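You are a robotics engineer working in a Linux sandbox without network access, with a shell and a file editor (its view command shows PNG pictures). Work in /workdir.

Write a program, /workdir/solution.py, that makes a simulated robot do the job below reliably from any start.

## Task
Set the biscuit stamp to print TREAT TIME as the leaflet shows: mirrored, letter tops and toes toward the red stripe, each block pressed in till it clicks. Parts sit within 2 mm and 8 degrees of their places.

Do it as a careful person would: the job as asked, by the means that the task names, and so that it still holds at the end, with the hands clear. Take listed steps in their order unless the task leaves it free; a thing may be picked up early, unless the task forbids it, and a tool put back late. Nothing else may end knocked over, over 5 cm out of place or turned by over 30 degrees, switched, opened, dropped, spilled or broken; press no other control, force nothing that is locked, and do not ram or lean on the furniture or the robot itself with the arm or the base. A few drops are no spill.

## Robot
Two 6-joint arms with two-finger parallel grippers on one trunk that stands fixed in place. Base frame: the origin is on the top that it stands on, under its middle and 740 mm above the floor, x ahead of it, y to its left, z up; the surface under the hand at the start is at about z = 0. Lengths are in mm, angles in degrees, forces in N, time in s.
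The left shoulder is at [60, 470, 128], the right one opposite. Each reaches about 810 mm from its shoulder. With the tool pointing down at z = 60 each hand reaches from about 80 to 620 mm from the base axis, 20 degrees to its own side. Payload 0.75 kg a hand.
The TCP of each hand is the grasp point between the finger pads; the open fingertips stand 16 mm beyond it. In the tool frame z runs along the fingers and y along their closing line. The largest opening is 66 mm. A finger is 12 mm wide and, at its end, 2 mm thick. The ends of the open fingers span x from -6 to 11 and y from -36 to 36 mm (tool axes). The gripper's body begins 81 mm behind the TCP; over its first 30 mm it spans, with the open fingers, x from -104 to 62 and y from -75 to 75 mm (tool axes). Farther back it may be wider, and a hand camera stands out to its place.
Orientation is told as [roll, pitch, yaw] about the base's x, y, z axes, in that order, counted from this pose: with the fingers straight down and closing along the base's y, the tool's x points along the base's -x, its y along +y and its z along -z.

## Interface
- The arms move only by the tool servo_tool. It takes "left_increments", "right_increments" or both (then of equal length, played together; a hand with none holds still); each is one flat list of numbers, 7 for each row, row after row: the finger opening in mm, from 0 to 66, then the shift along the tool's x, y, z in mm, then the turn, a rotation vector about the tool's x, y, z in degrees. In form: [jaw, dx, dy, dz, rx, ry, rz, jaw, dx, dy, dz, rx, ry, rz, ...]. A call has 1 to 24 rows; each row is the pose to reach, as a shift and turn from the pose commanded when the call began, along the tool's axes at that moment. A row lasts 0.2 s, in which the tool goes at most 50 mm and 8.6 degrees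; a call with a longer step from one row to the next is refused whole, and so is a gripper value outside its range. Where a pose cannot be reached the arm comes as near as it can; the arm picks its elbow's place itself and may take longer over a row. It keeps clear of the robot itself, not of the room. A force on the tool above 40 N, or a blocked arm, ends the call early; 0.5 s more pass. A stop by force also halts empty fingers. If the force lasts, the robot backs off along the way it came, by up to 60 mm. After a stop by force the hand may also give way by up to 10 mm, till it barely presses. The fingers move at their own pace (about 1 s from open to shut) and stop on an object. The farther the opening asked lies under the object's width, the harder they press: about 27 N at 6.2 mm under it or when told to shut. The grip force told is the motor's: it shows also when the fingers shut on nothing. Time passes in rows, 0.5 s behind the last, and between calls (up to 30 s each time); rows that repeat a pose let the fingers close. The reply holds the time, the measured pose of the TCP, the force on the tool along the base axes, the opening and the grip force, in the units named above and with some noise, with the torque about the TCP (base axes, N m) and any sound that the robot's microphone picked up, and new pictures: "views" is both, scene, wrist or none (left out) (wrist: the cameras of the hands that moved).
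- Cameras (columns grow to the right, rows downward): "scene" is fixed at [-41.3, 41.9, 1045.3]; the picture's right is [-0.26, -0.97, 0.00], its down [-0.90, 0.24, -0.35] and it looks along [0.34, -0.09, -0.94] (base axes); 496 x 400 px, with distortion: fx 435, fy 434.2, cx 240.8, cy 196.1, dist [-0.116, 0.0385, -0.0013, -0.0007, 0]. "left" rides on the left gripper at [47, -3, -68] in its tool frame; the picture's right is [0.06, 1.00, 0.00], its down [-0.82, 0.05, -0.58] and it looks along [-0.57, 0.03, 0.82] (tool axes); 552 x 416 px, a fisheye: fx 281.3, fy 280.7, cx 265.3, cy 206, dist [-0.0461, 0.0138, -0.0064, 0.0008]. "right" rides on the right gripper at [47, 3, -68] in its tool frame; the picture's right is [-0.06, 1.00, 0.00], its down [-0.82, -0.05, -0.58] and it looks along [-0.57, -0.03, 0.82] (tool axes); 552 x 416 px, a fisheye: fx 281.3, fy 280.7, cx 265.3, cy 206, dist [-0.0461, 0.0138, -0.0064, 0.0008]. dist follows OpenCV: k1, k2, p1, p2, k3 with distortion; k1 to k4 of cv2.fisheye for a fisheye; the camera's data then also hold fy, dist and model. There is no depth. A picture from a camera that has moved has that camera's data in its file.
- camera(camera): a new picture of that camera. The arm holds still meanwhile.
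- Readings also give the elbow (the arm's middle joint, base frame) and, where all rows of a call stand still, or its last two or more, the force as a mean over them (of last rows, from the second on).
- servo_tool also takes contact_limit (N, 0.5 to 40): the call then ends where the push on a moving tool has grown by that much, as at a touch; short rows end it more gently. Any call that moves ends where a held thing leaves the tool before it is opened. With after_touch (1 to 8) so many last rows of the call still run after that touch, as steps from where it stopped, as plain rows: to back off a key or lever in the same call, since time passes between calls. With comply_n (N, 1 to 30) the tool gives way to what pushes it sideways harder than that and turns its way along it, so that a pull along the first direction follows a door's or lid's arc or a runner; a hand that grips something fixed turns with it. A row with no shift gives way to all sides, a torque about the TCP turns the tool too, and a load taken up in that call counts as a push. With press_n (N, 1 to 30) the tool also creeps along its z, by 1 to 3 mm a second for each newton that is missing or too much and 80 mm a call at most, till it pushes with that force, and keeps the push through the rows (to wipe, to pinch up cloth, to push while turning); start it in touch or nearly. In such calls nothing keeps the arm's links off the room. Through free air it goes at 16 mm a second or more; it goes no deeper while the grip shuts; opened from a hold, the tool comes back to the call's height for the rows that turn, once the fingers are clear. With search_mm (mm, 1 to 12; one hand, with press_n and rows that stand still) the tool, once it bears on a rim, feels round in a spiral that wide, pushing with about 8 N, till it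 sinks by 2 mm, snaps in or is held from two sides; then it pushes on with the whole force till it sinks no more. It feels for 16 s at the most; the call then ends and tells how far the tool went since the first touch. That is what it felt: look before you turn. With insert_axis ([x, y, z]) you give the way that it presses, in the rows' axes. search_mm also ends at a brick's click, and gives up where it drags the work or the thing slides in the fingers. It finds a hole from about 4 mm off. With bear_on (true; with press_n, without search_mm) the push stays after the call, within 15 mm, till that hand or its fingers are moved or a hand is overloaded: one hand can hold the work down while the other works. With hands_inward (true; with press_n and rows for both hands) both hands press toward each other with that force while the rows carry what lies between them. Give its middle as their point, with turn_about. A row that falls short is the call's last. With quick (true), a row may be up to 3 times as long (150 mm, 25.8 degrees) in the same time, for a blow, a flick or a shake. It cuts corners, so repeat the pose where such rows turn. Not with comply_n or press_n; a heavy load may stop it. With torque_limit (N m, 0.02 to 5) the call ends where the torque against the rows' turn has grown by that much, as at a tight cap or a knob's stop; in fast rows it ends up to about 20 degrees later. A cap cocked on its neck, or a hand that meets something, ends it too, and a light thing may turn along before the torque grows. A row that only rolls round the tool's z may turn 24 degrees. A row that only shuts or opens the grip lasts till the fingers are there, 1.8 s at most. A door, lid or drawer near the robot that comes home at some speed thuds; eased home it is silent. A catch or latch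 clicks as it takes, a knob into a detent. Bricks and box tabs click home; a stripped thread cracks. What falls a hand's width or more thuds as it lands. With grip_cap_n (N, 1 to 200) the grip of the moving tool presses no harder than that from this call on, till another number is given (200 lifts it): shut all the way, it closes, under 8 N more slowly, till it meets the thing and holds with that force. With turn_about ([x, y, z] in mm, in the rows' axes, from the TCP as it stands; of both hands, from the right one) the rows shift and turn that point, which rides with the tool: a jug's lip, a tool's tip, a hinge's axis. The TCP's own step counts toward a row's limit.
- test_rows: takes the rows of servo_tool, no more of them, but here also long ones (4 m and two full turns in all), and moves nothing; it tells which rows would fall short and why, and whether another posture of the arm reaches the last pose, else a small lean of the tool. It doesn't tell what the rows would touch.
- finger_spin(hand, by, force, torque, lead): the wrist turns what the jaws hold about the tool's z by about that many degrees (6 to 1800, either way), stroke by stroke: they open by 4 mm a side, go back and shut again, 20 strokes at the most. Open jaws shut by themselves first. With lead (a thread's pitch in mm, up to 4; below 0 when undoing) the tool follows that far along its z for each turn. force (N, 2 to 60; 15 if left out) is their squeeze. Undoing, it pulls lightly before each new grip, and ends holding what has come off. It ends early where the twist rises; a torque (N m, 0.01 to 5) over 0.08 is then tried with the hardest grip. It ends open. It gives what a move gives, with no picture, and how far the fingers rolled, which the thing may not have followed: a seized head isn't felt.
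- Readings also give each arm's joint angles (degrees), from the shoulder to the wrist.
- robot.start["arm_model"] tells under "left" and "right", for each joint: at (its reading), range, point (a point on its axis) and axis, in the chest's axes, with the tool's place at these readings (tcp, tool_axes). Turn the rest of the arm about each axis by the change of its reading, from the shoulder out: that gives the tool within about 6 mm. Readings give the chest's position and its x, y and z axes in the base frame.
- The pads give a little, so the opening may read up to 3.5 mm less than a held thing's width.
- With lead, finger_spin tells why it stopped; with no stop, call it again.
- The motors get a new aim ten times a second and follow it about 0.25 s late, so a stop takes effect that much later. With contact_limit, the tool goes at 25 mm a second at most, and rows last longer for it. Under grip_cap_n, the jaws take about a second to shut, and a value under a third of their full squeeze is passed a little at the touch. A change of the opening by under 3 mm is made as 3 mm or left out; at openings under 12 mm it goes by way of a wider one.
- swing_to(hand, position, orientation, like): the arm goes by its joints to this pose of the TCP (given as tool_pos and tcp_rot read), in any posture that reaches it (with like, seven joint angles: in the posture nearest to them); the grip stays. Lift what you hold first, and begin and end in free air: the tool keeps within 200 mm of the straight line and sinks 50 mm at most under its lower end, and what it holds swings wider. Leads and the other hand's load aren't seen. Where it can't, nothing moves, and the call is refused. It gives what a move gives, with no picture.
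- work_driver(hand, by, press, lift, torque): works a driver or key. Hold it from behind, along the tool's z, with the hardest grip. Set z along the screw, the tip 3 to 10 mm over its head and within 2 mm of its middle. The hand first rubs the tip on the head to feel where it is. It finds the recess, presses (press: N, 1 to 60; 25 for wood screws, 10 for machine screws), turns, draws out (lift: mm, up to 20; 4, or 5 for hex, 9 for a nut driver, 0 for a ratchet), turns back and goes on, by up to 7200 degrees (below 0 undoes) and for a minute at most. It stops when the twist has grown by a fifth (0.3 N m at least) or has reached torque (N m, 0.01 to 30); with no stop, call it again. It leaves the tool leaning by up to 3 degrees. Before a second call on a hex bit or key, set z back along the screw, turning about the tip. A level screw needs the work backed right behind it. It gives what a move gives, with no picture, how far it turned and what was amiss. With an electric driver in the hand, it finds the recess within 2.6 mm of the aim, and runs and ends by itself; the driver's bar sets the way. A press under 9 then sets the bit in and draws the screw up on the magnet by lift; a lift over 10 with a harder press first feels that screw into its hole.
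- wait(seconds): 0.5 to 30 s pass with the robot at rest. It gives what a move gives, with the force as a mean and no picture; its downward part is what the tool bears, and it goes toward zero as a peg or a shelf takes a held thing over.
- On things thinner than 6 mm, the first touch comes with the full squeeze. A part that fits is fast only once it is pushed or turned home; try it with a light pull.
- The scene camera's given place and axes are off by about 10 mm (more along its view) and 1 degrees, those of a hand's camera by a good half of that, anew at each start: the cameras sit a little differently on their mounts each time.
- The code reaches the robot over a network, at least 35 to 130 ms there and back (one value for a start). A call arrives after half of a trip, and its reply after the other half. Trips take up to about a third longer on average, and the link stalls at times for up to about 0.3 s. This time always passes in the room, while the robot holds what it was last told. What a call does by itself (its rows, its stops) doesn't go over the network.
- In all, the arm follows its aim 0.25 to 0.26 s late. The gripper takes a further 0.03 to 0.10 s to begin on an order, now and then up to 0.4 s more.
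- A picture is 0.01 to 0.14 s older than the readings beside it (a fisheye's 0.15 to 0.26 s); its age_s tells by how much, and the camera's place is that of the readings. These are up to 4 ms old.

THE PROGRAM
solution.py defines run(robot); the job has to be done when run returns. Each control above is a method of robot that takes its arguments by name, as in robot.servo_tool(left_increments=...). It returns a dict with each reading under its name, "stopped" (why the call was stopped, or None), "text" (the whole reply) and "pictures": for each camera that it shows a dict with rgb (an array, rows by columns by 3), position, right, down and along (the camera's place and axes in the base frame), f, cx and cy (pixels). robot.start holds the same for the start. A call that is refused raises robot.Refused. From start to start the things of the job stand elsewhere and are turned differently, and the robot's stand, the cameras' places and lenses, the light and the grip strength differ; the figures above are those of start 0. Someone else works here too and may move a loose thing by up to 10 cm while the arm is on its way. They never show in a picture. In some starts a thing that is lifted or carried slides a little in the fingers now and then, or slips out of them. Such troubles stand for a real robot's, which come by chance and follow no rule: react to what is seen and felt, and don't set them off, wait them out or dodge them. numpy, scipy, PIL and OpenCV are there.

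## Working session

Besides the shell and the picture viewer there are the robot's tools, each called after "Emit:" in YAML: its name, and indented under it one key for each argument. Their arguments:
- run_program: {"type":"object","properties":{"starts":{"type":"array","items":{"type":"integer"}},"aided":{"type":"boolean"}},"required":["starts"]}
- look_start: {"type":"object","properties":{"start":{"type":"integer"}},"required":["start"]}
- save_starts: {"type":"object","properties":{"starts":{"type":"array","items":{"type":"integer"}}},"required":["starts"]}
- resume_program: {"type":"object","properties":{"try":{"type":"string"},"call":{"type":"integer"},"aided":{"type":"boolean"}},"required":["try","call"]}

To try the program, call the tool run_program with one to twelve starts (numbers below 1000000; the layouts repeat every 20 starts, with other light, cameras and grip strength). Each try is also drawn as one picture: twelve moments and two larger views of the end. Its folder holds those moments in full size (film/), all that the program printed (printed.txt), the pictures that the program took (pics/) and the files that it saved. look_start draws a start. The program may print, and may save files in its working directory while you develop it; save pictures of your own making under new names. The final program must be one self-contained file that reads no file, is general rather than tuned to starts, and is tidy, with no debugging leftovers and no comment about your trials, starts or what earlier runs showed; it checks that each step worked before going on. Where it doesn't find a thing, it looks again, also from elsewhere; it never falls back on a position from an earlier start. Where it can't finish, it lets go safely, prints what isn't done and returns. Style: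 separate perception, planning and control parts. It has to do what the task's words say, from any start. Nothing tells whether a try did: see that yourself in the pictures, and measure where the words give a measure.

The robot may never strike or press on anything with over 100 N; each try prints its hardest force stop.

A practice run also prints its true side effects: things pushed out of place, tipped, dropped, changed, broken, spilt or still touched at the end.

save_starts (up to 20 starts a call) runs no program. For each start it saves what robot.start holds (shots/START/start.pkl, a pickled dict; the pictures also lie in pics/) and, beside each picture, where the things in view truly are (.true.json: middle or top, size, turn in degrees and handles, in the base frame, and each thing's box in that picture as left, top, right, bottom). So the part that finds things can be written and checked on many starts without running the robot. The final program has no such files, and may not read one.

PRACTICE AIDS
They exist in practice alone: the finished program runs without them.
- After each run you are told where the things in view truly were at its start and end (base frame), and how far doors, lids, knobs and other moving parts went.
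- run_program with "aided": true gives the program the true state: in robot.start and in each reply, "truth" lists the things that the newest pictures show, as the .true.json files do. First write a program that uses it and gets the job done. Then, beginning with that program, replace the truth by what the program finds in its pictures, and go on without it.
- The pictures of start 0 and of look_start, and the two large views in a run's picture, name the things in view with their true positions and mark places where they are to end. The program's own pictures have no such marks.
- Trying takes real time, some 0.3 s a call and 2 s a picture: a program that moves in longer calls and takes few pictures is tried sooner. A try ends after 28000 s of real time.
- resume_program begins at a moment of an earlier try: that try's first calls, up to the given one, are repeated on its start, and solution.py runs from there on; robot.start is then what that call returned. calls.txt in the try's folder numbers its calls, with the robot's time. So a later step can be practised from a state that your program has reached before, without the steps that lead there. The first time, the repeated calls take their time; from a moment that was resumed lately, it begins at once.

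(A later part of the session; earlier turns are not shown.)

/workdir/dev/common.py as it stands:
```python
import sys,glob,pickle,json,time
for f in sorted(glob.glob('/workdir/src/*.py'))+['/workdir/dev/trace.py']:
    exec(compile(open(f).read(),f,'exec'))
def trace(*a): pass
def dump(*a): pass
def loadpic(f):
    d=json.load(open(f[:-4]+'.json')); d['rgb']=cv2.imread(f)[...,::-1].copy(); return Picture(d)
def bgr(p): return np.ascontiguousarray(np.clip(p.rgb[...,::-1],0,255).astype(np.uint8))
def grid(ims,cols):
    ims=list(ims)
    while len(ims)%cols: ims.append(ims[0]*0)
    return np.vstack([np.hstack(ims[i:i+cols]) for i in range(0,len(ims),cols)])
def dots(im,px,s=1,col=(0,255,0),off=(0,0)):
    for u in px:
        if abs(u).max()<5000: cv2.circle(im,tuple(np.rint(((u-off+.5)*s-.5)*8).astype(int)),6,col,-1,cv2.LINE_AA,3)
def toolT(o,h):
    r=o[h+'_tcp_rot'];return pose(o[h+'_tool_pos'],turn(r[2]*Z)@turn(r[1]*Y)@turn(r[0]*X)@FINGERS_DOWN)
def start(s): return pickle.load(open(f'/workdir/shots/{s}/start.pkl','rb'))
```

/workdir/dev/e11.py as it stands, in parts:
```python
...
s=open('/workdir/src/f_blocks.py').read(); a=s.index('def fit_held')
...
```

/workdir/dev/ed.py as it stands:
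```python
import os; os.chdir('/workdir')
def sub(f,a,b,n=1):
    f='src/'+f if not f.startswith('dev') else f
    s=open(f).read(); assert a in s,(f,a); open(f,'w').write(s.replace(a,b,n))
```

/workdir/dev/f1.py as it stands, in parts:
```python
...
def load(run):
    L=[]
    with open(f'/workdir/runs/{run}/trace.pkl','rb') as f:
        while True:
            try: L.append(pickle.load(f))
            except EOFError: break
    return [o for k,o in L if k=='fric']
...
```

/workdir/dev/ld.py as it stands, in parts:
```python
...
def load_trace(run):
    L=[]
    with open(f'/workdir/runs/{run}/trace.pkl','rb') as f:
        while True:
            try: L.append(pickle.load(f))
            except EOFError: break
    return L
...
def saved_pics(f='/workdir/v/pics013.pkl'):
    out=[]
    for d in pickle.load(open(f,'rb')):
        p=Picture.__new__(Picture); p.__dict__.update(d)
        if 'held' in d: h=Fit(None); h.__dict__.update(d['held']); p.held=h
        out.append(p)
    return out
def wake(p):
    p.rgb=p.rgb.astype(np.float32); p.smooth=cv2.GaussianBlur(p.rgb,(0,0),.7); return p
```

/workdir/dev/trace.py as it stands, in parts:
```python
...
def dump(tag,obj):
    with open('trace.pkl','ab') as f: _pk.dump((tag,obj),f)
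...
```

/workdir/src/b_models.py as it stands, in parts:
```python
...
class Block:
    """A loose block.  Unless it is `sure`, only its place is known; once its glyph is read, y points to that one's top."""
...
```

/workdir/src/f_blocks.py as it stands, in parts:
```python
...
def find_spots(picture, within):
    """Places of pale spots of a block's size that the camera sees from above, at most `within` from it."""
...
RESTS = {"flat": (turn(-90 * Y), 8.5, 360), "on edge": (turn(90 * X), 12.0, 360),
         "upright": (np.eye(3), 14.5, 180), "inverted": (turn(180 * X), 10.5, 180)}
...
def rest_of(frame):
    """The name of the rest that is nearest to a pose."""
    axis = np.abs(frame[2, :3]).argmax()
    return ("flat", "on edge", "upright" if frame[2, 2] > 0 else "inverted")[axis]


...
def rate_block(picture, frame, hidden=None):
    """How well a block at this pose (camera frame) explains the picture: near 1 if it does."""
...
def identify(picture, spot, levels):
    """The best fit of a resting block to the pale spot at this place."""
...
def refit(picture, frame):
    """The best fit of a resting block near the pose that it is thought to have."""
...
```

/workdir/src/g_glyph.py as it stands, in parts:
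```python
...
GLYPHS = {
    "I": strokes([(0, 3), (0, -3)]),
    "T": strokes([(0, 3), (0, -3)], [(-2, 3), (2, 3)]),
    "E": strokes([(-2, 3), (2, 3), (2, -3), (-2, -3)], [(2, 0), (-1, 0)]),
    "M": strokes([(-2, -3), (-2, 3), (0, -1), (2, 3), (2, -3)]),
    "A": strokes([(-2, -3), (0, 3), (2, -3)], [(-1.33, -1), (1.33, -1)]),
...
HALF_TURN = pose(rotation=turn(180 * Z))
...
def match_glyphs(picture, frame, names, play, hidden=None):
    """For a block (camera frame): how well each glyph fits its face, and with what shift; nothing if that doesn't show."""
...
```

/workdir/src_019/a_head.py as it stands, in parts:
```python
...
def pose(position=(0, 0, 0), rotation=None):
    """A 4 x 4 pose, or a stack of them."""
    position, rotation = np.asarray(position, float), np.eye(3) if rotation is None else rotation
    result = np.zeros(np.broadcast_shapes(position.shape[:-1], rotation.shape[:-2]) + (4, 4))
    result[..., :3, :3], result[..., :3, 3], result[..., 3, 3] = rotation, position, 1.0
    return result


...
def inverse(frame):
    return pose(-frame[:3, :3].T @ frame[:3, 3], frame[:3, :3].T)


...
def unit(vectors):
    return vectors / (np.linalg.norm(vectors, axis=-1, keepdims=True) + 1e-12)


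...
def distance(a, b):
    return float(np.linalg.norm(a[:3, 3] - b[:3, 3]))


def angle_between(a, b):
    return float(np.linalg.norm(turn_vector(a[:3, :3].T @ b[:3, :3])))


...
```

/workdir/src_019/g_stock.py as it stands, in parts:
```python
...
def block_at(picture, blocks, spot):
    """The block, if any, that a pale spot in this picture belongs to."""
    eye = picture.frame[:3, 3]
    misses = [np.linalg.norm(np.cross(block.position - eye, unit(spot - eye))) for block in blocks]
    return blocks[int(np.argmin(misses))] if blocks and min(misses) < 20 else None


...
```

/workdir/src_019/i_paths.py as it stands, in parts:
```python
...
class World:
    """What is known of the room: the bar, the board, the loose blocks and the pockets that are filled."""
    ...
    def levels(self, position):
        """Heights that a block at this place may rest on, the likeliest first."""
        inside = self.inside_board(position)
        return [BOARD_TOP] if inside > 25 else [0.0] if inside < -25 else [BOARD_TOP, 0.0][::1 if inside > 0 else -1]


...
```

```bash
cd /workdir && cat >> dev/ed.py <<'EOF'
def cut(f,a,b,new):
    f='src/'+f; s=open(f).read(); i=s.index(a); j=s.index(b,i) if b else len(s); open(f,'w').write(s[:i]+new+s[j:])
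EOF
cat > dev/t44.py <<'EOF'
# identify on hover pictures: all hypotheses with parts and glyph scores
exec(open('/workdir/dev/ld.py').read())
D=saved_pics('/workdir/v/looks.pkl'); R=[]; part=int(sys.argv[1])
for i,p in enumerate(D):
    if p.kind!='hover' or i%2!=part%2 and False: continue
    if (i//2)%2!=part: continue
    wake(p); f=refit(p,p.block); cam=inverse(p.frame)
    def ev(fr):
        m=[s for t in(fr,fr@HALF_TURN) for s,_,_ in match_glyphs(p,cam@t,GLYPHS,1.5)]
        e=unit((inverse(fr)@p.frame)[:3,3])[2]
        return (max(m) if m else np.nan),e
    sp=find_spots(p,170)
    if not len(sp): continue
    b=block_at(p,[Block(pose(s)) for s in sp],f.frame[:3,3])
    if b is None: continue
    w=World([np.array([60,470,128.]),np.array([60,-470,128.])]); w.board=p.board
    identify(p,b.position,w.levels(b.position)); H=[]
    for g in identify.fits:
        if g.count: rate_block(p,cam@g.frame); H.append((rest_of(g.frame),g.frame,g.rating,g.support,*ev(g.frame),rate_block.parts))
    R.append((i,rest_of(p.block),f.frame,f.rating,f.support,*ev(f.frame),H))
    p.smooth=None; p.rgb=p.rgb.astype(np.uint8)
pickle.dump(R,open(f'v/R44_{part}.pkl','wb'))
EOF
(OMP_NUM_THREADS=1 python dev/t44.py 0 & OMP_NUM_THREADS=1 python dev/t44.py 1; wait) 2>&1 | tail; cat > dev/t45.py <<'EOF'
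exec(open('/workdir/dev/ld.py').read())
R=sorted(sum((pickle.load(open(f'v/R44_{k}.pkl','rb')) for k in(0,1)),[]),key=lambda r:r[0]); print(len(R))
for rest in RESTS:
    r=np.array([x[3:7] for x in R if x[1]==rest]); print(rest,len(r),'rating',np.percentile(r[:,0],[0,2,10,50]).round(2),'support',np.percentile(r[:,1],[0,2,10,50]).round(2),'glyph',(~np.isnan(r[:,2])).sum(),np.nanpercentile(r[:,2],[0,2,10,50]).round(2) if (~np.isnan(r[:,2])).any() else '')
def same(a,b): return distance(a,b)<4 and angle_between(a,b)<10 or distance(a,b)<4 and angle_between(a,b@HALF_TURN)<10
wr=[h[4] for r in R if r[3]>.8 for h in r[7] if not same(h[1],r[2]) and h[4]==h[4] and h[2]>.3]; print('wrong hyp glyph',len(wr),np.percentile(wr,[10,50,90,98,100]).round(2))
for r in R:
    good=[h for h in r[7] if same(h[1],r[2])]; bad=[h for h in r[7] if not same(h[1],r[2])]
    g=max(good,key=lambda h:h[2],default=None); b=max(bad,key=lambda h:h[2],default=None)
    if b and (g is None or b[2]>g[2]-.12): print(r[0],r[1],np.round(r[3:6],2),'good',g and np.round(g[2:5],2),'bad',b[0],np.round(b[2:5],2),np.round(b[6],2))
EOF
python dev/t45.py
```

```text
607
flat 322 rating [0.21 0.79 0.88 0.96] support [0.72 0.8  0.86 0.98] glyph 170 [0.82 0.86 0.92 0.96]
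on edge 26 rating [0.65 0.68 0.76 0.95] support [0.66 0.7  0.8  0.97] glyph 7 [0.4  0.46 0.73 0.96]
upright 255 rating [-0.09  0.73  0.79  0.96] support [0.44 0.72 0.81 0.96] glyph 255 [0.24 0.93 0.96 0.98]
inverted 4 rating [0.41 0.43 0.47 0.68] support [0.62 0.62 0.65 0.84] glyph 0 
wrong hyp glyph 137 [0.41 0.55 0.78 0.88 0.92]
0 flat [0.91 0.91 0.96] good None bad flat [0.14 0.37  nan] [0.48 0.02 0.   0.06 0.27 0.  ]
8 flat [0.95 0.97 0.94] good None bad flat [0.15 0.43  nan] [0.6  0.01 0.05 0.02 0.38 0.  ]
12 flat [0.96 0.98  nan] good [0.96 0.98  nan] bad inverted [0.84 0.66  nan] [0.88 0.   0.01 0.01 0.01 0.  ]
26 on edge [0.95 0.99 0.96] good None bad flat [0.34 0.44 0.55] [0.54 0.05 0.   0.01 0.14 0.  ]
32 flat [0.98 1.   0.99] good None bad upright [-0.17  0.47   nan] [0.61 0.   0.03 0.52 0.23 0.  ]
38 flat [0.96 0.95 0.97] good None bad flat [0.26 0.33  nan] [0.42 0.   0.   0.05 0.11 0.  ]
40 upright [0.75 1.   0.99] good [0.75 1.   0.99] bad inverted [0.73 0.66  nan] [0.82 0.   0.   0.   0.08 0.  ]
53 flat [0.89 0.94 0.96] good None bad flat [0.39 0.53  nan] [0.65 0.01 0.04 0.02 0.19 0.  ]
57 flat [0.83 0.97 0.82] good None bad flat [0.48 0.45 0.67] [0.59 0.   0.07 0.02 0.02 0.  ]
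61 flat [0.84 1.   0.94] good None bad on edge [0.3  0.63 0.45] [0.76 0.   0.23 0.01 0.23 0.  ]
70 flat [0.93 0.97 0.95] good None bad flat [-0.    0.29  0.59] [0.36 0.05 0.   0.2  0.11 0.  ]
74 flat [0.95 0.95  nan] good [0.95 0.94  nan] bad inverted [0.84 0.7   nan] [0.86 0.   0.   0.02 0.   0.  ]
76 flat [0.94 0.86 0.98] good None bad flat [0.32 0.33 0.44] [0.49 0.03 0.   0.09 0.04 0.  ]
78 upright [0.77 0.89 0.97] good [0.77 0.89 0.97] bad inverted [0.88 0.71  nan] [0.95 0.   0.   0.   0.07 0.  ]
82 flat [0.94 0.92 0.95] good None bad flat [0.14 0.34 0.5 ] [0.45 0.08 0.   0.11 0.12 0.  ]
87 flat [0.92 0.89  nan] good [0.92 0.88  nan] bad inverted [0.82 0.68  nan] [0.84 0.   0.   0.02 0.   0.  ]
97 flat [0.97 1.   0.96] good None bad flat [0.49 0.44 0.48] [0.52 0.01 0.   0.02 0.   0.  ]
101 flat [0.92 0.88  nan] good [0.92 0.88  nan] bad inverted [0.82 0.68  nan] [0.84 0.   0.   0.02 0.   0.  ]
103 flat [0.9  0.94 0.98] good None bad flat [-0.07  0.19   nan] [0.4  0.09 0.   0.26 0.11 0.  ]
105 upright [0.99 0.99 0.99] good [0.99 1.   0.99] bad inverted [0.88 0.78  nan] [0.98 0.   0.   0.   0.1  0.  ]
109 flat [0.95 0.94 0.98] good None bad flat [0.31 0.36 0.52] [0.48 0.03 0.   0.09 0.04 0.  ]
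116 flat [0.89 0.86 0.98] good None bad flat [0.38 0.5   nan] [0.61 0.   0.02 0.02 0.19 0.  ]
128 upright [0.5  0.78 0.98] good [0.49 0.78 0.98] bad inverted [0.72 0.74  nan] [0.74 0.   0.   0.   0.02 0.  ]
130 flat [0.84 0.77 0.9 ] good None bad flat [0.5  0.55 0.45] [0.61 0.   0.   0.07 0.04 0.  ]
136 flat [0.98 1.   0.97] good None bad flat [0.5  0.59 0.47] [0.68 0.   0.03 0.07 0.07 0.  ]
140 flat [0.7  0.75 0.95] good None bad flat [-0.06  0.36  0.51] [0.44 0.06 0.   0.15 0.3  0.  ]
148 flat [0.9  0.94 0.98] good None bad flat [0.41 0.41 0.45] [0.52 0.01 0.   0.06 0.03 0.  ]
179 flat [0.97 1.   0.99] good None bad flat [0.56 0.52 0.57] [0.63 0.   0.   0.04 0.02 0.  ]
187 flat [0.97 0.98 0.95] good None bad flat [0.63 0.56 0.5 ] [0.69 0.01 0.   0.05 0.01 0.  ]
193 flat [0.93 0.92 0.95] good None bad flat [0.65 0.55 0.5 ] [0.7  0.   0.   0.04 0.   0.  ]
197 flat [0.92 0.92 0.95] good None bad flat [0.49 0.39 0.63] [0.54 0.01 0.   0.01 0.04 0.  ]
205 flat [0.98 0.97 0.97] good None bad flat [0.28 0.39 0.45] [0.49 0.06 0.   0.11 0.04 0.  ]
207 upright [0.78 0.85 0.99] good [0.78 0.85 0.99] bad inverted [0.89 0.88  nan] [0.97 0.   0.   0.   0.08 0.  ]
209 flat [0.21 0.81 0.96] good None bad flat [-0.64  0.25   nan] [0.34 0.05 0.59 0.15 0.19 0.  ]
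223 upright [0.93 0.99 0.99] good [0.93 0.99 0.99] bad inverted [0.87 0.84  nan] [0.95 0.   0.   0.   0.08 0.  ]
225 flat [0.97 1.    nan] good [0.55 0.55  nan] bad inverted [0.6  0.53  nan] [0.83 0.01 0.   0.01 0.2  0.  ]
239 flat [0.91 0.94 0.96] good None bad flat [0.48 0.44 0.79] [0.52 0.01 0.   0.02 0.01 0.  ]
243 flat [0.98 0.97 0.95] good None bad flat [0.39 0.42 0.45] [0.51 0.02 0.   0.03 0.07 0.  ]
247 inverted [0.75 0.95  nan] good [0.46 0.57  nan] bad flat [0.4  0.67  nan] [0.75 0.01 0.   0.08 0.24 0.  ]
249 flat [0.97 1.   0.96] good None bad flat [0.49 0.49 0.73] [0.55 0.01 0.   0.02 0.03 0.  ]
253 flat [0.97 1.   0.98] good None bad flat [0.24 0.41 0.49] [0.44 0.04 0.   0.11 0.06 0.  ]
261 upright [0.87 0.97 0.99] good [0.87 0.97 0.99] bad inverted [0.76 0.83  nan] [0.94 0.03 0.   0.   0.14 0.  ]
263 flat [0.97 1.   0.98] good None bad flat [0.38 0.45 0.51] [0.52 0.02 0.03 0.04 0.05 0.  ]
267 flat [0.82 0.88 0.89] good None bad flat [-0.1   0.22  0.56] [0.37 0.06 0.   0.22 0.19 0.  ]
271 flat [0.98 1.   0.95] good None bad flat [0.34 0.43 0.58] [0.5  0.02 0.   0.05 0.08 0.  ]
275 flat [0.95 0.92 0.96] good None bad flat [0.6  0.6  0.89] [0.65 0.01 0.   0.03 0.01 0.  ]
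282 flat [0.97 1.   0.98] good None bad flat [0.54 0.45 0.65] [0.57 0.02 0.01 0.01 0.   0.  ]
292 flat [0.85 0.8  0.92] good None bad flat [0.17 0.41 0.57] [0.48 0.02 0.   0.17 0.12 0.  ]
298 flat [0.82 0.83 0.95] good None bad flat [0.2 0.3 nan] [0.41 0.01 0.   0.06 0.15 0.  ]
304 flat [0.94 0.98 0.97] good None bad flat [0.17 0.33 0.59] [0.45 0.04 0.   0.13 0.12 0.  ]
311 flat [0.96 1.   0.95] good None bad flat [-0.06  0.24   nan] [0.32 0.06 0.   0.12 0.19 0.  ]
317 flat [0.93 0.92 0.98] good None bad flat [0.09 0.4   nan] [0.5  0.07 0.09 0.05 0.19 0.  ]
321 flat [0.92 0.94 0.91] good None bad flat [0.5  0.39 0.66] [0.54 0.01 0.   0.01 0.02 0.  ]
325 flat [0.88 0.84 0.91] good None bad flat [0.19 0.47  nan] [0.53 0.   0.05 0.03 0.25 0.  ]
329 upright [0.95 0.9  0.96] good [0.95 0.91 0.96] bad inverted [0.87 0.91  nan] [0.95 0.   0.   0.   0.07 0.  ]
331 flat [0.93 0.94 0.97] good None bad flat [0.5  0.47  nan] [0.67 0.   0.   0.02 0.14 0.  ]
333 upright [0.95 0.85 0.98] good [0.95 0.85 0.98] bad inverted [0.88 0.8   nan] [0.95 0.   0.   0.   0.07 0.  ]
339 flat [0.84 0.83 0.95] good None bad flat [0.2  0.46  nan] [0.59 0.   0.   0.03 0.36 0.  ]
343 flat [0.88 0.89 0.95] good None bad flat [0.4  0.36 0.6 ] [0.42 0.   0.   0.01 0.01 0.  ]
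347 flat [0.79 0.76 0.93] good None bad flat [0.26 0.38 0.43] [0.49 0.01 0.   0.15 0.07 0.  ]
349 upright [0.99 0.95 0.94] good [0.99 0.93 0.94] bad inverted [0.89 0.84  nan] [0.95 0.   0.   0.   0.06 0.  ]
353 flat [0.96 0.99 0.99] good None bad flat [0.23 0.34 0.48] [0.47 0.04 0.   0.13 0.07 0.  ]
357 flat [0.94 0.89  nan] good [0.94 0.9   nan] bad inverted [0.85 0.72  nan] [0.87 0.   0.   0.01 0.   0.  ]
359 flat [0.96 0.95 0.94] good None bad flat [0.61 0.47 0.63] [0.66 0.   0.   0.01 0.03 0.  ]
365 flat [0.88 0.86 0.93] good None bad flat [0.47 0.37 0.5 ] [0.5  0.02 0.   0.01 0.   0.  ]
371 flat [0.98 1.   0.99] good None bad flat [0.3  0.32 0.44] [0.5  0.06 0.   0.1  0.04 0.  ]
377 on edge [0.72 0.66  nan] good [0.7  0.65  nan] bad on edge [0.69 0.69 0.37] [0.73 0.   0.02 0.   0.02 0.  ]
385 flat [0.86 0.81 0.96] good None bad flat [0.36 0.68  nan] [0.64 0.01 0.   0.01 0.26 0.  ]
389 flat [0.85 0.86 0.92] good None bad flat [0.42 0.46  nan] [0.66 0.   0.   0.01 0.23 0.  ]
397 flat [0.82 0.79 0.96] good None bad flat [0.26 0.28  nan] [0.46 0.   0.   0.04 0.16 0.  ]
405 flat [0.93 0.83 0.9 ] good None bad flat [0.53 0.47  nan] [0.64 0.   0.   0.02 0.09 0.  ]
407 upright [0.78 0.99 0.97] good [0.78 0.99 0.97] bad inverted [0.91 0.88  nan] [0.92 0.   0.   0.   0.01 0.  ]
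412 flat [0.92 0.95 0.96] good None bad flat [0.32 0.44 0.57] [0.46 0.07 0.   0.06 0.02 0.  ]
430 upright [0.77 1.   0.99] good [0.78 1.   0.99] bad inverted [0.76 0.78  nan] [0.83 0.   0.   0.   0.07 0.  ]
434 flat [0.79 0.81 0.96] good None bad flat [0.12 0.35 0.47] [0.43 0.02 0.   0.14 0.14 0.  ]
449 on edge [0.93 0.79 0.96] good None bad flat [0.17 0.38  nan] [0.47 0.03 0.   0.11 0.17 0.  ]
457 flat [0.94 0.94 0.97] good None bad flat [0.44 0.4  0.55] [0.53 0.02 0.   0.01 0.05 0.  ]
459 upright [0.99 0.88 0.98] good [0.99 0.89 0.98] bad inverted [0.89 0.97  nan] [0.98 0.   0.   0.   0.09 0.  ]
461 flat [0.98 1.   0.99] good None bad flat [0.57 0.47 0.64] [0.59 0.01 0.   0.01 0.01 0.  ]
463 upright [0.74 0.9  0.99] good [0.74 0.91 0.99] bad inverted [0.9  0.93  nan] [0.98 0.   0.   0.   0.09 0.  ]
465 flat [0.88 0.91 0.95] good None bad flat [0.37 0.4  0.53] [0.55 0.   0.   0.12 0.05 0.  ]
467 upright [0.76 0.78 0.97] good [0.76 0.78 0.97] bad inverted [0.8  0.91  nan] [0.91 0.   0.   0.   0.11 0.  ]
469 flat [0.82 0.81 0.95] good None bad flat [0.5  0.43 0.68] [0.56 0.02 0.   0.01 0.03 0.  ]
471 upright [0.9  0.78 0.97] good [0.9  0.78 0.97] bad inverted [0.88 0.88  nan] [0.94 0.   0.   0.   0.06 0.  ]
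473 flat [0.97 0.98 0.89] good None bad flat [0.49 0.44 0.65] [0.53 0.02 0.   0.   0.02 0.  ]
475 upright [0.97 1.   0.96] good [0.98 1.   0.96] bad inverted [0.86 0.96  nan] [0.98 0.   0.   0.   0.12 0.  ]
477 flat [0.88 0.72 0.95] good None bad flat [0.21 0.4   nan] [0.53 0.01 0.   0.02 0.3  0.  ]
479 upright [0.89 0.73 0.97] good [0.87 0.74 0.97] bad inverted [0.82 0.86  nan] [0.92 0.   0.   0.   0.1  0.  ]
481 flat [0.98 1.   0.98] good None bad flat [0.39 0.48  nan] [0.69 0.01 0.   0.01 0.27 0.  ]
488 upright [0.73 0.85 0.98] good [0.73 0.85 0.98] bad inverted [0.96 0.88  nan] [0.98 0.   0.   0.   0.02 0.  ]
492 flat [0.92 0.92 0.94] good None bad flat [0.61 0.56 0.84] [0.63 0.02 0.   0.   0.   0.  ]
494 upright [0.98 1.   0.98] good [0.98 1.   0.98] bad inverted [0.89 0.84  nan] [0.97 0.   0.   0.   0.08 0.  ]
498 flat [0.98 0.98 0.97] good None bad flat [0.52 0.46 0.86] [0.55 0.02 0.   0.   0.   0.  ]
502 flat [0.92 0.84  nan] good [0.92 0.84  nan] bad inverted [0.83 0.58  nan] [0.85 0.   0.   0.01 0.   0.  ]
503 flat [0.95 0.95 0.98] good None bad flat [0.4  0.36 0.49] [0.49 0.02 0.   0.03 0.04 0.  ]
507 flat [0.98 1.   0.97] good None bad flat [0.47 0.37 0.57] [0.53 0.   0.   0.03 0.02 0.  ]
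509 upright [0.83 0.85 0.98] good [0.8  0.85 0.98] bad inverted [0.9  0.75  nan] [0.94 0.   0.   0.   0.04 0.  ]
511 flat [0.95 0.94  nan] good [0.95 0.95  nan] bad on edge [0.84 0.63  nan] [0.87 0.   0.   0.03 0.   0.  ]
513 flat [0.78 0.8  0.99] good None bad flat [0.32 0.36 0.47] [0.45 0.02 0.   0.05 0.05 0.  ]
515 upright [0.84 0.95 0.98] good [0.84 0.96 0.98] bad inverted [0.9  0.99  nan] [0.98 0.   0.   0.   0.09 0.  ]
517 flat [0.98 1.   0.98] good None bad flat [0.54 0.51 0.88] [0.57 0.02 0.   0.   0.01 0.  ]
520 flat [0.98 0.98 0.97] good [0.68 0.61 0.94] bad flat [0.57 0.46 0.84] [0.59 0.02 0.   0.   0.   0.  ]
522 upright [0.94 0.86 0.99] good [0.94 0.87 0.99] bad inverted [0.86 0.86  nan] [0.96 0.   0.   0.   0.1  0.  ]
524 flat [0.96 1.   0.96] good None bad flat [0.06 0.29 0.37] [0.37 0.08 0.   0.16 0.07 0.  ]
528 flat [0.96 0.92 0.95] good None bad flat [0.11 0.3  0.62] [0.42 0.05 0.   0.13 0.13 0.  ]
532 flat [0.98 1.   0.98] good None bad flat [0.42 0.51 0.55] [0.62 0.   0.1  0.03 0.02 0.05]
534 upright [0.95 0.85 0.99] good [0.95 0.85 0.99] bad inverted [0.89 0.92  nan] [0.97 0.   0.   0.   0.07 0.  ]
536 flat [0.96 1.   0.92] good None bad flat [0.34 0.35 0.49] [0.45 0.03 0.01 0.02 0.04 0.  ]
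537 flat [0.91 0.95 0.97] good None bad on edge [0.45 0.56 0.46] [0.71 0.   0.21 0.01 0.04 0.  ]
541 flat [0.83 0.81 0.93] good None bad flat [0.16 0.28  nan] [0.41 0.   0.01 0.04 0.2  0.  ]
545 flat [0.96 0.97 0.94] good None bad flat [0.17 0.54  nan] [0.61 0.   0.03 0.07 0.35 0.  ]
550 flat [0.95 0.98 0.92] good None bad flat [0.24 0.3  0.53] [0.38 0.05 0.01 0.02 0.06 0.  ]
556 flat [0.97 1.   0.97] good None bad flat [0.52 0.48 0.79] [0.56 0.02 0.   0.02 0.   0.  ]
569 flat [0.98 0.99 0.99] good None bad flat [0.5  0.48 0.46] [0.6  0.02 0.03 0.02 0.03 0.  ]
581 flat [0.92 0.95 0.97] good None bad flat [-0.16  0.2    nan] [0.37 0.07 0.01 0.26 0.19 0.  ]
595 flat [0.96 1.   0.97] good None bad flat [0.03 0.29  nan] [0.38 0.02 0.   0.11 0.22 0.  ]
599 flat [0.97 1.   0.92] good None bad flat [-0.01  0.31  0.61] [0.38 0.08 0.09 0.12 0.1  0.  ]
603 flat [0.86 1.   0.97] good None bad flat [0.5  0.53 0.57] [0.69 0.   0.02 0.   0.15 0.01]
605 upright [0.84 0.91 1.  ] good [0.83 0.9  1.  ] bad inverted [0.79 0.83  nan] [0.86 0.   0.   0.   0.07 0.  ]
607 flat [0.95 0.95 0.96] good None bad on edge [0.23 0.59 0.47] [0.67 0.   0.31 0.   0.13 0.  ]
611 flat [0.93 0.92 0.97] good None bad flat [0.03 0.39 0.51] [0.44 0.09 0.04 0.16 0.12 0.  ]
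615 flat [0.97 1.   0.98] good None bad flat [0.52 0.55 0.72] [0.63 0.   0.08 0.   0.02 0.01]
621 upright [0.9  0.99 0.97] good [0.89 1.   0.97] bad inverted [0.87 0.86  nan] [0.94 0.   0.   0.   0.07 0.  ]
627 flat [0.98 1.   0.98] good None bad flat [0.56 0.55 0.59] [0.64 0.   0.07 0.   0.01 0.  ]
633 flat [0.96 1.   0.95] good None bad flat [0.18 0.26 0.4 ] [0.39 0.09 0.   0.09 0.03 0.  ]
637 flat [0.94 0.94 0.96] good None bad flat [0.33 0.4  0.51] [0.49 0.04 0.   0.1  0.02 0.  ]
641 flat [0.98 1.   0.93] good None bad flat [0.13 0.35  nan] [0.5  0.02 0.   0.01 0.34 0.  ]
645 flat [0.96 1.   0.97] good None bad flat [0.46 0.52 0.66] [0.59 0.   0.08 0.01 0.03 0.  ]
649 flat [0.98 1.   0.97] good None bad flat [0.54 0.44 0.65] [0.56 0.   0.   0.01 0.01 0.  ]
662 flat [0.96 1.   0.97] good None bad flat [0.71 0.65 0.86] [0.75 0.01 0.01 0.02 0.   0.01]
666 flat [0.97 1.   0.97] good None bad flat [0.44 0.48 0.65] [0.56 0.04 0.02 0.01 0.05 0.  ]
668 flat [0.97 0.98 0.95] good None bad flat [0.09 0.44  nan] [0.55 0.08 0.01 0.05 0.31 0.  ]
688 flat [0.97 1.   0.94] good None bad flat [0.25 0.43 0.41] [0.51 0.02 0.11 0.08 0.05 0.  ]
694 upright [0.87 0.99 0.97] good [0.86 0.97 0.97] bad inverted [0.79 0.82  nan] [0.86 0.   0.   0.   0.07 0.  ]
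696 flat [0.98 1.   0.94] good None bad flat [0.3  0.41  nan] [0.58 0.   0.01 0.01 0.26 0.  ]
703 on edge [0.96 0.93 0.96] good None bad flat [0.43 0.64 0.44] [0.67 0.01 0.12 0.   0.11 0.  ]
713 flat [0.87 0.81 0.94] good None bad flat [0.34 0.44 0.75] [0.66 0.01 0.18 0.   0.14 0.  ]
717 flat [0.49 0.81 0.98] good None bad flat [-0.06  0.36  0.51] [0.54 0.   0.44 0.01 0.14 0.  ]
729 flat [0.95 0.98 0.95] good None bad flat [0.18 0.39 0.58] [0.47 0.03 0.   0.15 0.1  0.  ]
733 flat [0.94 0.94  nan] good [0.94 0.94  nan] bad inverted [0.82 0.68  nan] [0.86 0.   0.01 0.01 0.02 0.  ]
740 upright [0.85 1.   0.98] good [0.85 1.   0.98] bad inverted [0.75 0.88  nan] [0.97 0.   0.   0.   0.21 0.  ]
744 flat [0.86 0.86 0.98] good None bad flat [0.28 0.37  nan] [0.49 0.01 0.   0.04 0.16 0.  ]
750 flat [0.92 0.94 0.98] good None bad flat [0.36 0.39 0.43] [0.49 0.01 0.   0.09 0.04 0.  ]
752 upright [0.73 1.   0.99] good [0.73 1.   0.99] bad inverted [0.71 0.8   nan] [0.79 0.   0.01 0.   0.07 0.  ]
756 on edge [0.95 0.97 0.96] good None bad flat [0.52 0.52 0.58] [0.66 0.   0.   0.   0.14 0.  ]
768 flat [0.97 1.   0.97] good None bad flat [0.48 0.39 0.44] [0.51 0.01 0.   0.01 0.   0.  ]
772 flat [0.96 0.92 0.99] good None bad flat [0.64 0.67  nan] [0.82 0.   0.   0.02 0.16 0.  ]
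774 upright [0.85 0.99 1.  ] good [0.83 0.99 1.  ] bad inverted [0.93 0.89  nan] [0.98 0.   0.   0.   0.05 0.  ]
776 flat [0.88 0.86 0.97] good None bad flat [-0.08  0.21  0.49] [0.3  0.05 0.   0.24 0.09 0.  ]
792 upright [0.96 0.95 0.99] good [0.96 0.96 0.99] bad inverted [0.85 0.84  nan] [0.98 0.01 0.   0.   0.13 0.  ]
794 flat [0.89 0.95 0.9 ] good None bad flat [-0.02  0.28  0.5 ] [0.41 0.08 0.   0.14 0.2  0.  ]
806 flat [0.98 0.98 0.97] good None bad flat [0.44 0.45 0.6 ] [0.58 0.   0.   0.07 0.07 0.  ]
819 flat [0.83 0.83 0.96] good None bad flat [0.62 0.44 0.48] [0.63 0.   0.   0.01 0.   0.  ]
823 flat [0.97 0.95  nan] good [0.97 0.96  nan] bad inverted [0.89 0.76  nan] [0.9  0.   0.   0.01 0.   0.  ]
841 flat [0.9  0.92 0.95] good None bad flat [0.3  0.38 0.51] [0.51 0.01 0.   0.15 0.05 0.  ]
849 flat [0.94 0.92 0.92] good None bad flat [0.53 0.49  nan] [0.66 0.   0.01 0.02 0.1  0.  ]
876 flat [0.98 1.   0.98] good None bad flat [0.68 0.58 0.54] [0.71 0.   0.   0.01 0.02 0.  ]
897 upright [0.85 1.   0.99] good [0.84 1.   0.99] bad inverted [0.79 0.75  nan] [0.86 0.   0.   0.   0.07 0.  ]
902 flat [0.98 1.   0.98] good None bad flat [0.18 0.37  nan] [0.47 0.   0.   0.05 0.23 0.  ]
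908 flat [0.97 0.97 0.95] good None bad flat [0.12 0.32 0.46] [0.47 0.07 0.   0.13 0.14 0.  ]
916 flat [0.88 0.84 0.92] good None bad flat [0.33 0.67  nan] [0.69 0.   0.07 0.01 0.27 0.  ]
920 flat [0.97 0.97 0.97] good None bad flat [0.13 0.27 0.4 ] [0.35 0.04 0.   0.14 0.04 0.  ]
922 upright [0.77 0.87 0.99] good [0.77 0.87 0.99] bad inverted [0.66 0.82  nan] [0.82 0.02 0.   0.   0.14 0.  ]
924 flat [0.93 0.94 0.94] good None bad flat [0.11 0.41  nan] [0.49 0.02 0.09 0.03 0.24 0.  ]
932 flat [0.98 1.   0.94] good None bad flat [0.52 0.47 0.56] [0.57 0.01 0.   0.02 0.03 0.  ]
938 flat [0.97 1.   0.99] good None bad flat [0.58 0.52 0.87] [0.61 0.01 0.01 0.01 0.   0.  ]
950 flat [0.97 0.99 0.97] good None bad flat [0.63 0.61 0.52] [0.72 0.01 0.   0.05 0.03 0.  ]
956 flat [0.97 1.   0.96] good None bad flat [0.4  0.47  nan] [0.64 0.01 0.02 0.03 0.19 0.  ]
960 upright [0.84 1.   0.97] good [0.82 1.   0.97] bad inverted [0.79 0.83  nan] [0.86 0.   0.   0.   0.07 0.  ]
964 flat [0.97 0.98 0.94] good None bad flat [0.35 0.48 0.58] [0.5  0.09 0.   0.02 0.03 0.  ]
983 flat [0.91 0.97 0.92] good None bad flat [-0.12  0.25  0.42] [0.31 0.11 0.   0.13 0.19 0.  ]
987 flat [0.97 0.92 0.96] good None bad flat [0.46 0.42 0.52] [0.52 0.02 0.   0.02 0.01 0.  ]
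991 flat [0.93 0.97 0.97] good None bad flat [-0.07  0.31   nan] [0.34 0.03 0.   0.14 0.24 0.  ]
995 flat [0.93 0.97 0.92] good None bad flat [0.43 0.34 0.66] [0.51 0.02 0.   0.04 0.02 0.  ]
999 flat [0.97 1.   0.95] good None bad flat [0.47 0.42 0.6 ] [0.51 0.03 0.   0.01 0.   0.  ]
1003 flat [0.93 0.94 0.9 ] good None bad flat [0.38 0.36 0.77] [0.49 0.02 0.   0.06 0.03 0.  ]
1007 flat [0.97 0.98 0.97] good None bad flat [0.47 0.42 0.55] [0.52 0.03 0.   0.02 0.   0.  ]
1015 flat [0.98 0.98  nan] good [0.98 0.98  nan] bad inverted [0.86 0.67  nan] [0.88 0.   0.   0.01 0.   0.  ]
1021 flat [0.93 0.91  nan] good [0.93 0.91  nan] bad inverted [0.82 0.7   nan] [0.84 0.01 0.01 0.01 0.   0.  ]
1025 upright [0.92 0.85 0.97] good [0.91 0.86 0.97] bad inverted [0.81 0.82  nan] [0.92 0.   0.   0.   0.11 0.  ]
1035 flat [0.87 0.86 0.92] good None bad flat [0.31 0.29 0.69] [0.38 0.01 0.   0.03 0.02 0.  ]
1039 flat [0.89 1.   0.85] good None bad flat [-0.1   0.33  0.58] [0.4  0.08 0.   0.2  0.22 0.  ]
1047 flat [0.97 0.98 0.95] good None bad flat [0.57 0.61  nan] [0.77 0.02 0.   0.03 0.16 0.  ]
1061 flat [0.95 0.95 0.96] good None bad flat [0.16 0.31 0.56] [0.39 0.05 0.   0.09 0.08 0.  ]
1071 flat [0.96 0.95  nan] good [0.95 0.95  nan] bad inverted [0.84 0.71  nan] [0.86 0.   0.   0.01 0.   0.  ]
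1079 flat [0.96 0.98 0.85] good None bad flat [0.39 0.42 0.68] [0.46 0.01 0.   0.02 0.04 0.  ]
1081 upright [0.39 0.72 0.97] good None bad on edge [-0.59  0.53   nan] [0.43 0.05 0.86 0.01 0.08 0.02]
1092 flat [0.91 1.   0.94] good None bad flat [0.23 0.35 0.68] [0.42 0.05 0.05 0.03 0.06 0.  ]
1098 flat [0.96 0.98 0.92] good None bad flat [0.51 0.5  0.55] [0.62 0.03 0.   0.03 0.05 0.  ]
1100 upright [0.89 0.97 0.97] good [0.92 1.   0.97] bad inverted [0.91 0.99  nan] [0.98 0.   0.   0.   0.08 0.  ]
1102 flat [0.81 0.8  0.92] good None bad flat [0.36 0.35 0.5 ] [0.46 0.04 0.   0.01 0.05 0.  ]
1106 flat [0.98 1.   0.96] good None bad flat [0.49 0.51 0.59] [0.59 0.03 0.01 0.   0.06 0.  ]
1108 upright [0.88 1.   0.98] good [0.86 1.   0.98] bad inverted [0.88 0.96  nan] [0.97 0.   0.   0.   0.09 0.  ]
1114 flat [0.75 0.8  0.95] good None bad flat [0.21 0.52  nan] [0.59 0.02 0.06 0.08 0.22 0.  ]
1119 flat [0.94 0.97 0.89] good None bad flat [0.01 0.32 0.48] [0.4  0.05 0.   0.22 0.12 0.  ]
1125 upright [0.99 0.91 0.96] good [0.99 0.93 0.96] bad inverted [0.88 0.8   nan] [0.94 0.   0.   0.   0.06 0.  ]
1129 flat [0.98 0.99 0.99] good None bad flat [-0.13  0.2   0.42] [0.39 0.06 0.16 0.16 0.14 0.  ]
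1142 upright [0.89 0.47 0.99] good [0.84 1.   0.99] bad inverted [0.87 0.86  nan] [0.95 0.   0.   0.   0.08 0.  ]
1143 flat [0.95 0.88  nan] good [0.95 0.89  nan] bad inverted [0.89 0.75  nan] [0.89 0.   0.   0.01 0.   0.  ]
1151 flat [0.89 0.87 0.98] good None bad flat [0.55 0.55 0.57] [0.7  0.   0.   0.05 0.1  0.  ]
1159 upright [0.92 1.   0.97] good [0.92 1.   0.97] bad inverted [0.88 1.    nan] [0.98 0.   0.   0.   0.1  0.  ]
1161 flat [0.91 0.96  nan] good None bad inverted [0.68 0.7   nan] [0.82 0.   0.04 0.08 0.02 0.  ]
1167 inverted [0.6  0.74  nan] good None bad on edge [0.54 0.55 0.32] [0.64 0.02 0.   0.08 0.   0.  ]
1169 on edge [0.73 0.74 0.4 ] good None bad on edge [0.87 0.71  nan] [0.88 0.   0.   0.01 0.   0.  ]
1171 upright [0.35 0.83 0.48] good [0.34 0.76 0.48] bad inverted [0.98 1.    nan] [0.98 0.   0.   0.   0.   0.  ]
1174 upright [-0.09  0.44  0.24] good None bad inverted [0.66 0.64  nan] [0.74 0.08 0.   0.   0.   0.  ]
1175 inverted [0.41 0.62  nan] good [-0.01  0.28   nan] bad flat [0.52 0.33  nan] [0.56 0.   0.04 0.   0.   0.  ]
1177 inverted [0.98 0.97  nan] good [0.24 0.39  nan] bad flat [0.43 0.36 0.17] [0.52 0.01 0.   0.07 0.   0.  ]
1179 flat [0.96 0.95 0.99] good None bad flat [0.61 0.72  nan] [0.76 0.   0.   0.02 0.13 0.  ]
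1181 upright [0.68 0.96 0.98] good [0.68 0.96 0.98] bad inverted [0.76 0.82  nan] [0.8  0.   0.01 0.   0.02 0.  ]
1183 flat [0.97 1.   0.97] good None bad flat [0.59 0.58 0.74] [0.69 0.   0.07 0.01 0.02 0.  ]
1187 flat [0.92 0.94 0.95] good None bad flat [0.49 0.56  nan] [0.67 0.   0.01 0.02 0.14 0.  ]
1191 flat [0.98 1.   0.93] good None bad flat [0.67 0.54 0.85] [0.7  0.   0.01 0.01 0.01 0.  ]
1195 flat [0.91 0.9  0.98] good None bad flat [0.56 0.45 0.64] [0.64 0.   0.   0.05 0.03 0.  ]
1203 flat [0.92 1.   0.98] good None bad flat [0.69 0.64  nan] [0.8  0.   0.01 0.01 0.09 0.  ]
1207 flat [0.98 0.97 0.96] good None bad flat [0.07 0.34 0.52] [0.47 0.06 0.04 0.17 0.12 0.  ]
1213 flat [0.97 1.   0.95] good None bad flat [0.03 0.32  nan] [0.4  0.   0.05 0.07 0.25 0.  ]
1219 flat [0.93 0.94 0.96] good None bad flat [0.17 0.27  nan] [0.41 0.   0.   0.04 0.18 0.  ]
1232 flat [0.98 1.   0.97] good None bad flat [0.43 0.45 0.45] [0.51 0.01 0.08 0.   0.01 0.  ]
1239 on edge [0.88 0.84 0.96] good None bad flat [0.25 0.46 0.5 ] [0.48 0.12 0.   0.04 0.07 0.  ]
```

```bash
cd /workdir && awk '$1>=603 && $1<=672' runs/019_start13/out.txt | grep "SEAT\|!\|pushed" | cut -c1-120; awk '$1>=1330 && $1<=1352' runs/019_start13/out.txt | grep "dip\|SEAT\|!\|pushed" | cut -c1-150; grep -h -B3 -A2 "pop" runs/011_start2/out.txt runs/013_start2/out.txt | cut -c1-150 | head -30; python - <<'EOF'
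import pickle
exec(open('/workdir/dev/ld.py').read())
for k,d in load_trace('019_start13'):
    if k=='call' and 'pop' in str(d['reply'].get('heard')): print(d['reply']['t'],repr(d['reply']['heard']),[l for l in d['reply']['text'].splitlines() if 'pop' in l])
EOF
```

```text
612 SEAT 1 E ('E', False) [(0.99, 'E', 0), (0.55, 'R', 0)] clicked False
620 pushed 14 [-0.1 -1.5 13.3] [230.4   11.2   77.49] False
622 pushed 22 [ 2.3 -8.7 26.5] [230.3   11.34  77.35] False
623 pushed 30 [  2.7 -11.1  34.8] [230.44  11.51  77.28] False
624    ! stopped in row 3 (left hand): the force on the tool passed its limit at 40 N (the readings are from after the s
628 SEAT 4 T ('T', False) [(0.99, 'T', 0), (0.8, 'I', 0)] clicked False
637 pushed 14 [-1.8  5.7 17. ] [231.66 -44.36  77.24] False
638 pushed 22 [-1.3  6.8 27.8] [231.68 -44.28  77.11] False
640    ! stopped in row 4 (left hand): the force on the tool passed its limit at 44 N (the readings are from after the s
651 SEAT 7 A ('A', False) [(0.97, 'A', 0), (0.38, 'paw', 1)] clicked False
658 pushed 14 [ 1.9  4.5 20.1] [231.03 -91.6   77.97] False
660    ! None snap 
660 pushed 22 [ 3.8  6.5 30.6] [231.06 -91.99  76.95] True
664 SEAT 8 E ('E', False) [(0.99, 'E', 0), (0.52, 'R', 0)] clicked False
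669    ! None snap 
669 pushed 14 [ 2.8  4.7 19.7] [ 231.62 -109.12   77.1 ] True
1331   dip [-2.44  0.96 21.58] F [-4.6 -6.4 29.5] clicked False
1333    ! None pop 
1337    ! None pop 
1337   dip [2.77 0.36 9.45] F [-2.   4.1 24.8] clicked False
1338    ! None pop 
1339    ! None snap 
1344   dip [ 1.86 -0.42  7.99] F [ -7.5 -10.7  34.2] clicked True
1347    ! None snap 
1350 SEAT 5 bone None [(0.6, 'I', 0), (0.59, 'T', 0)] clicked True
389 SEAT 7 A ('A', False) [(0.92, 'A', 0), (0.45, 'bone', 0)] clicked True
389 -- 3 set 9 sure 0 unsure  cpu 36
389 PLAN right flat None [ 228.58 -280.17   21.44] width 24.0 lean -40 yaw -14 fail 0
393    ! None pop 
395   refit [ 228.13 -279.32   21.25] moved [-0.44  0.84 -0.19] 1.2 rating 0.6 0.65
395   identify [ 243.59 -282.47] flat [ 236.93 -280.27   17.49] 0.51 whole True
--
953   at [ 0.5  -2.97  2.62] 0.8 F [-0.9  1.2 21. ] op 23.0 33.2
955 pushed 14 [-0.4  1.3 26.2] [230.2   90.21  68.14] False
956 pushed 22 [ 1.3 -2.1 36.7] [230.42  90.4   67.09] False
958    ! stopped in row 4 (left hand): the force on the tool passed its limit at 40 N (the readings are from after the stop); the commanded pose is no
959    ! None snap 
963   bar [-1.06  0.72 -0.35 -0.59 -0.03 -0.05] 0.9 94
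588.4 'pop' ['heard: pop']
589.6 'pop' ['heard: pop']
1332.6 'pop' ['heard: pop']
1337.2 'pop' ['heard: pop']
1338.2 'pop' ['heard: pop']
```

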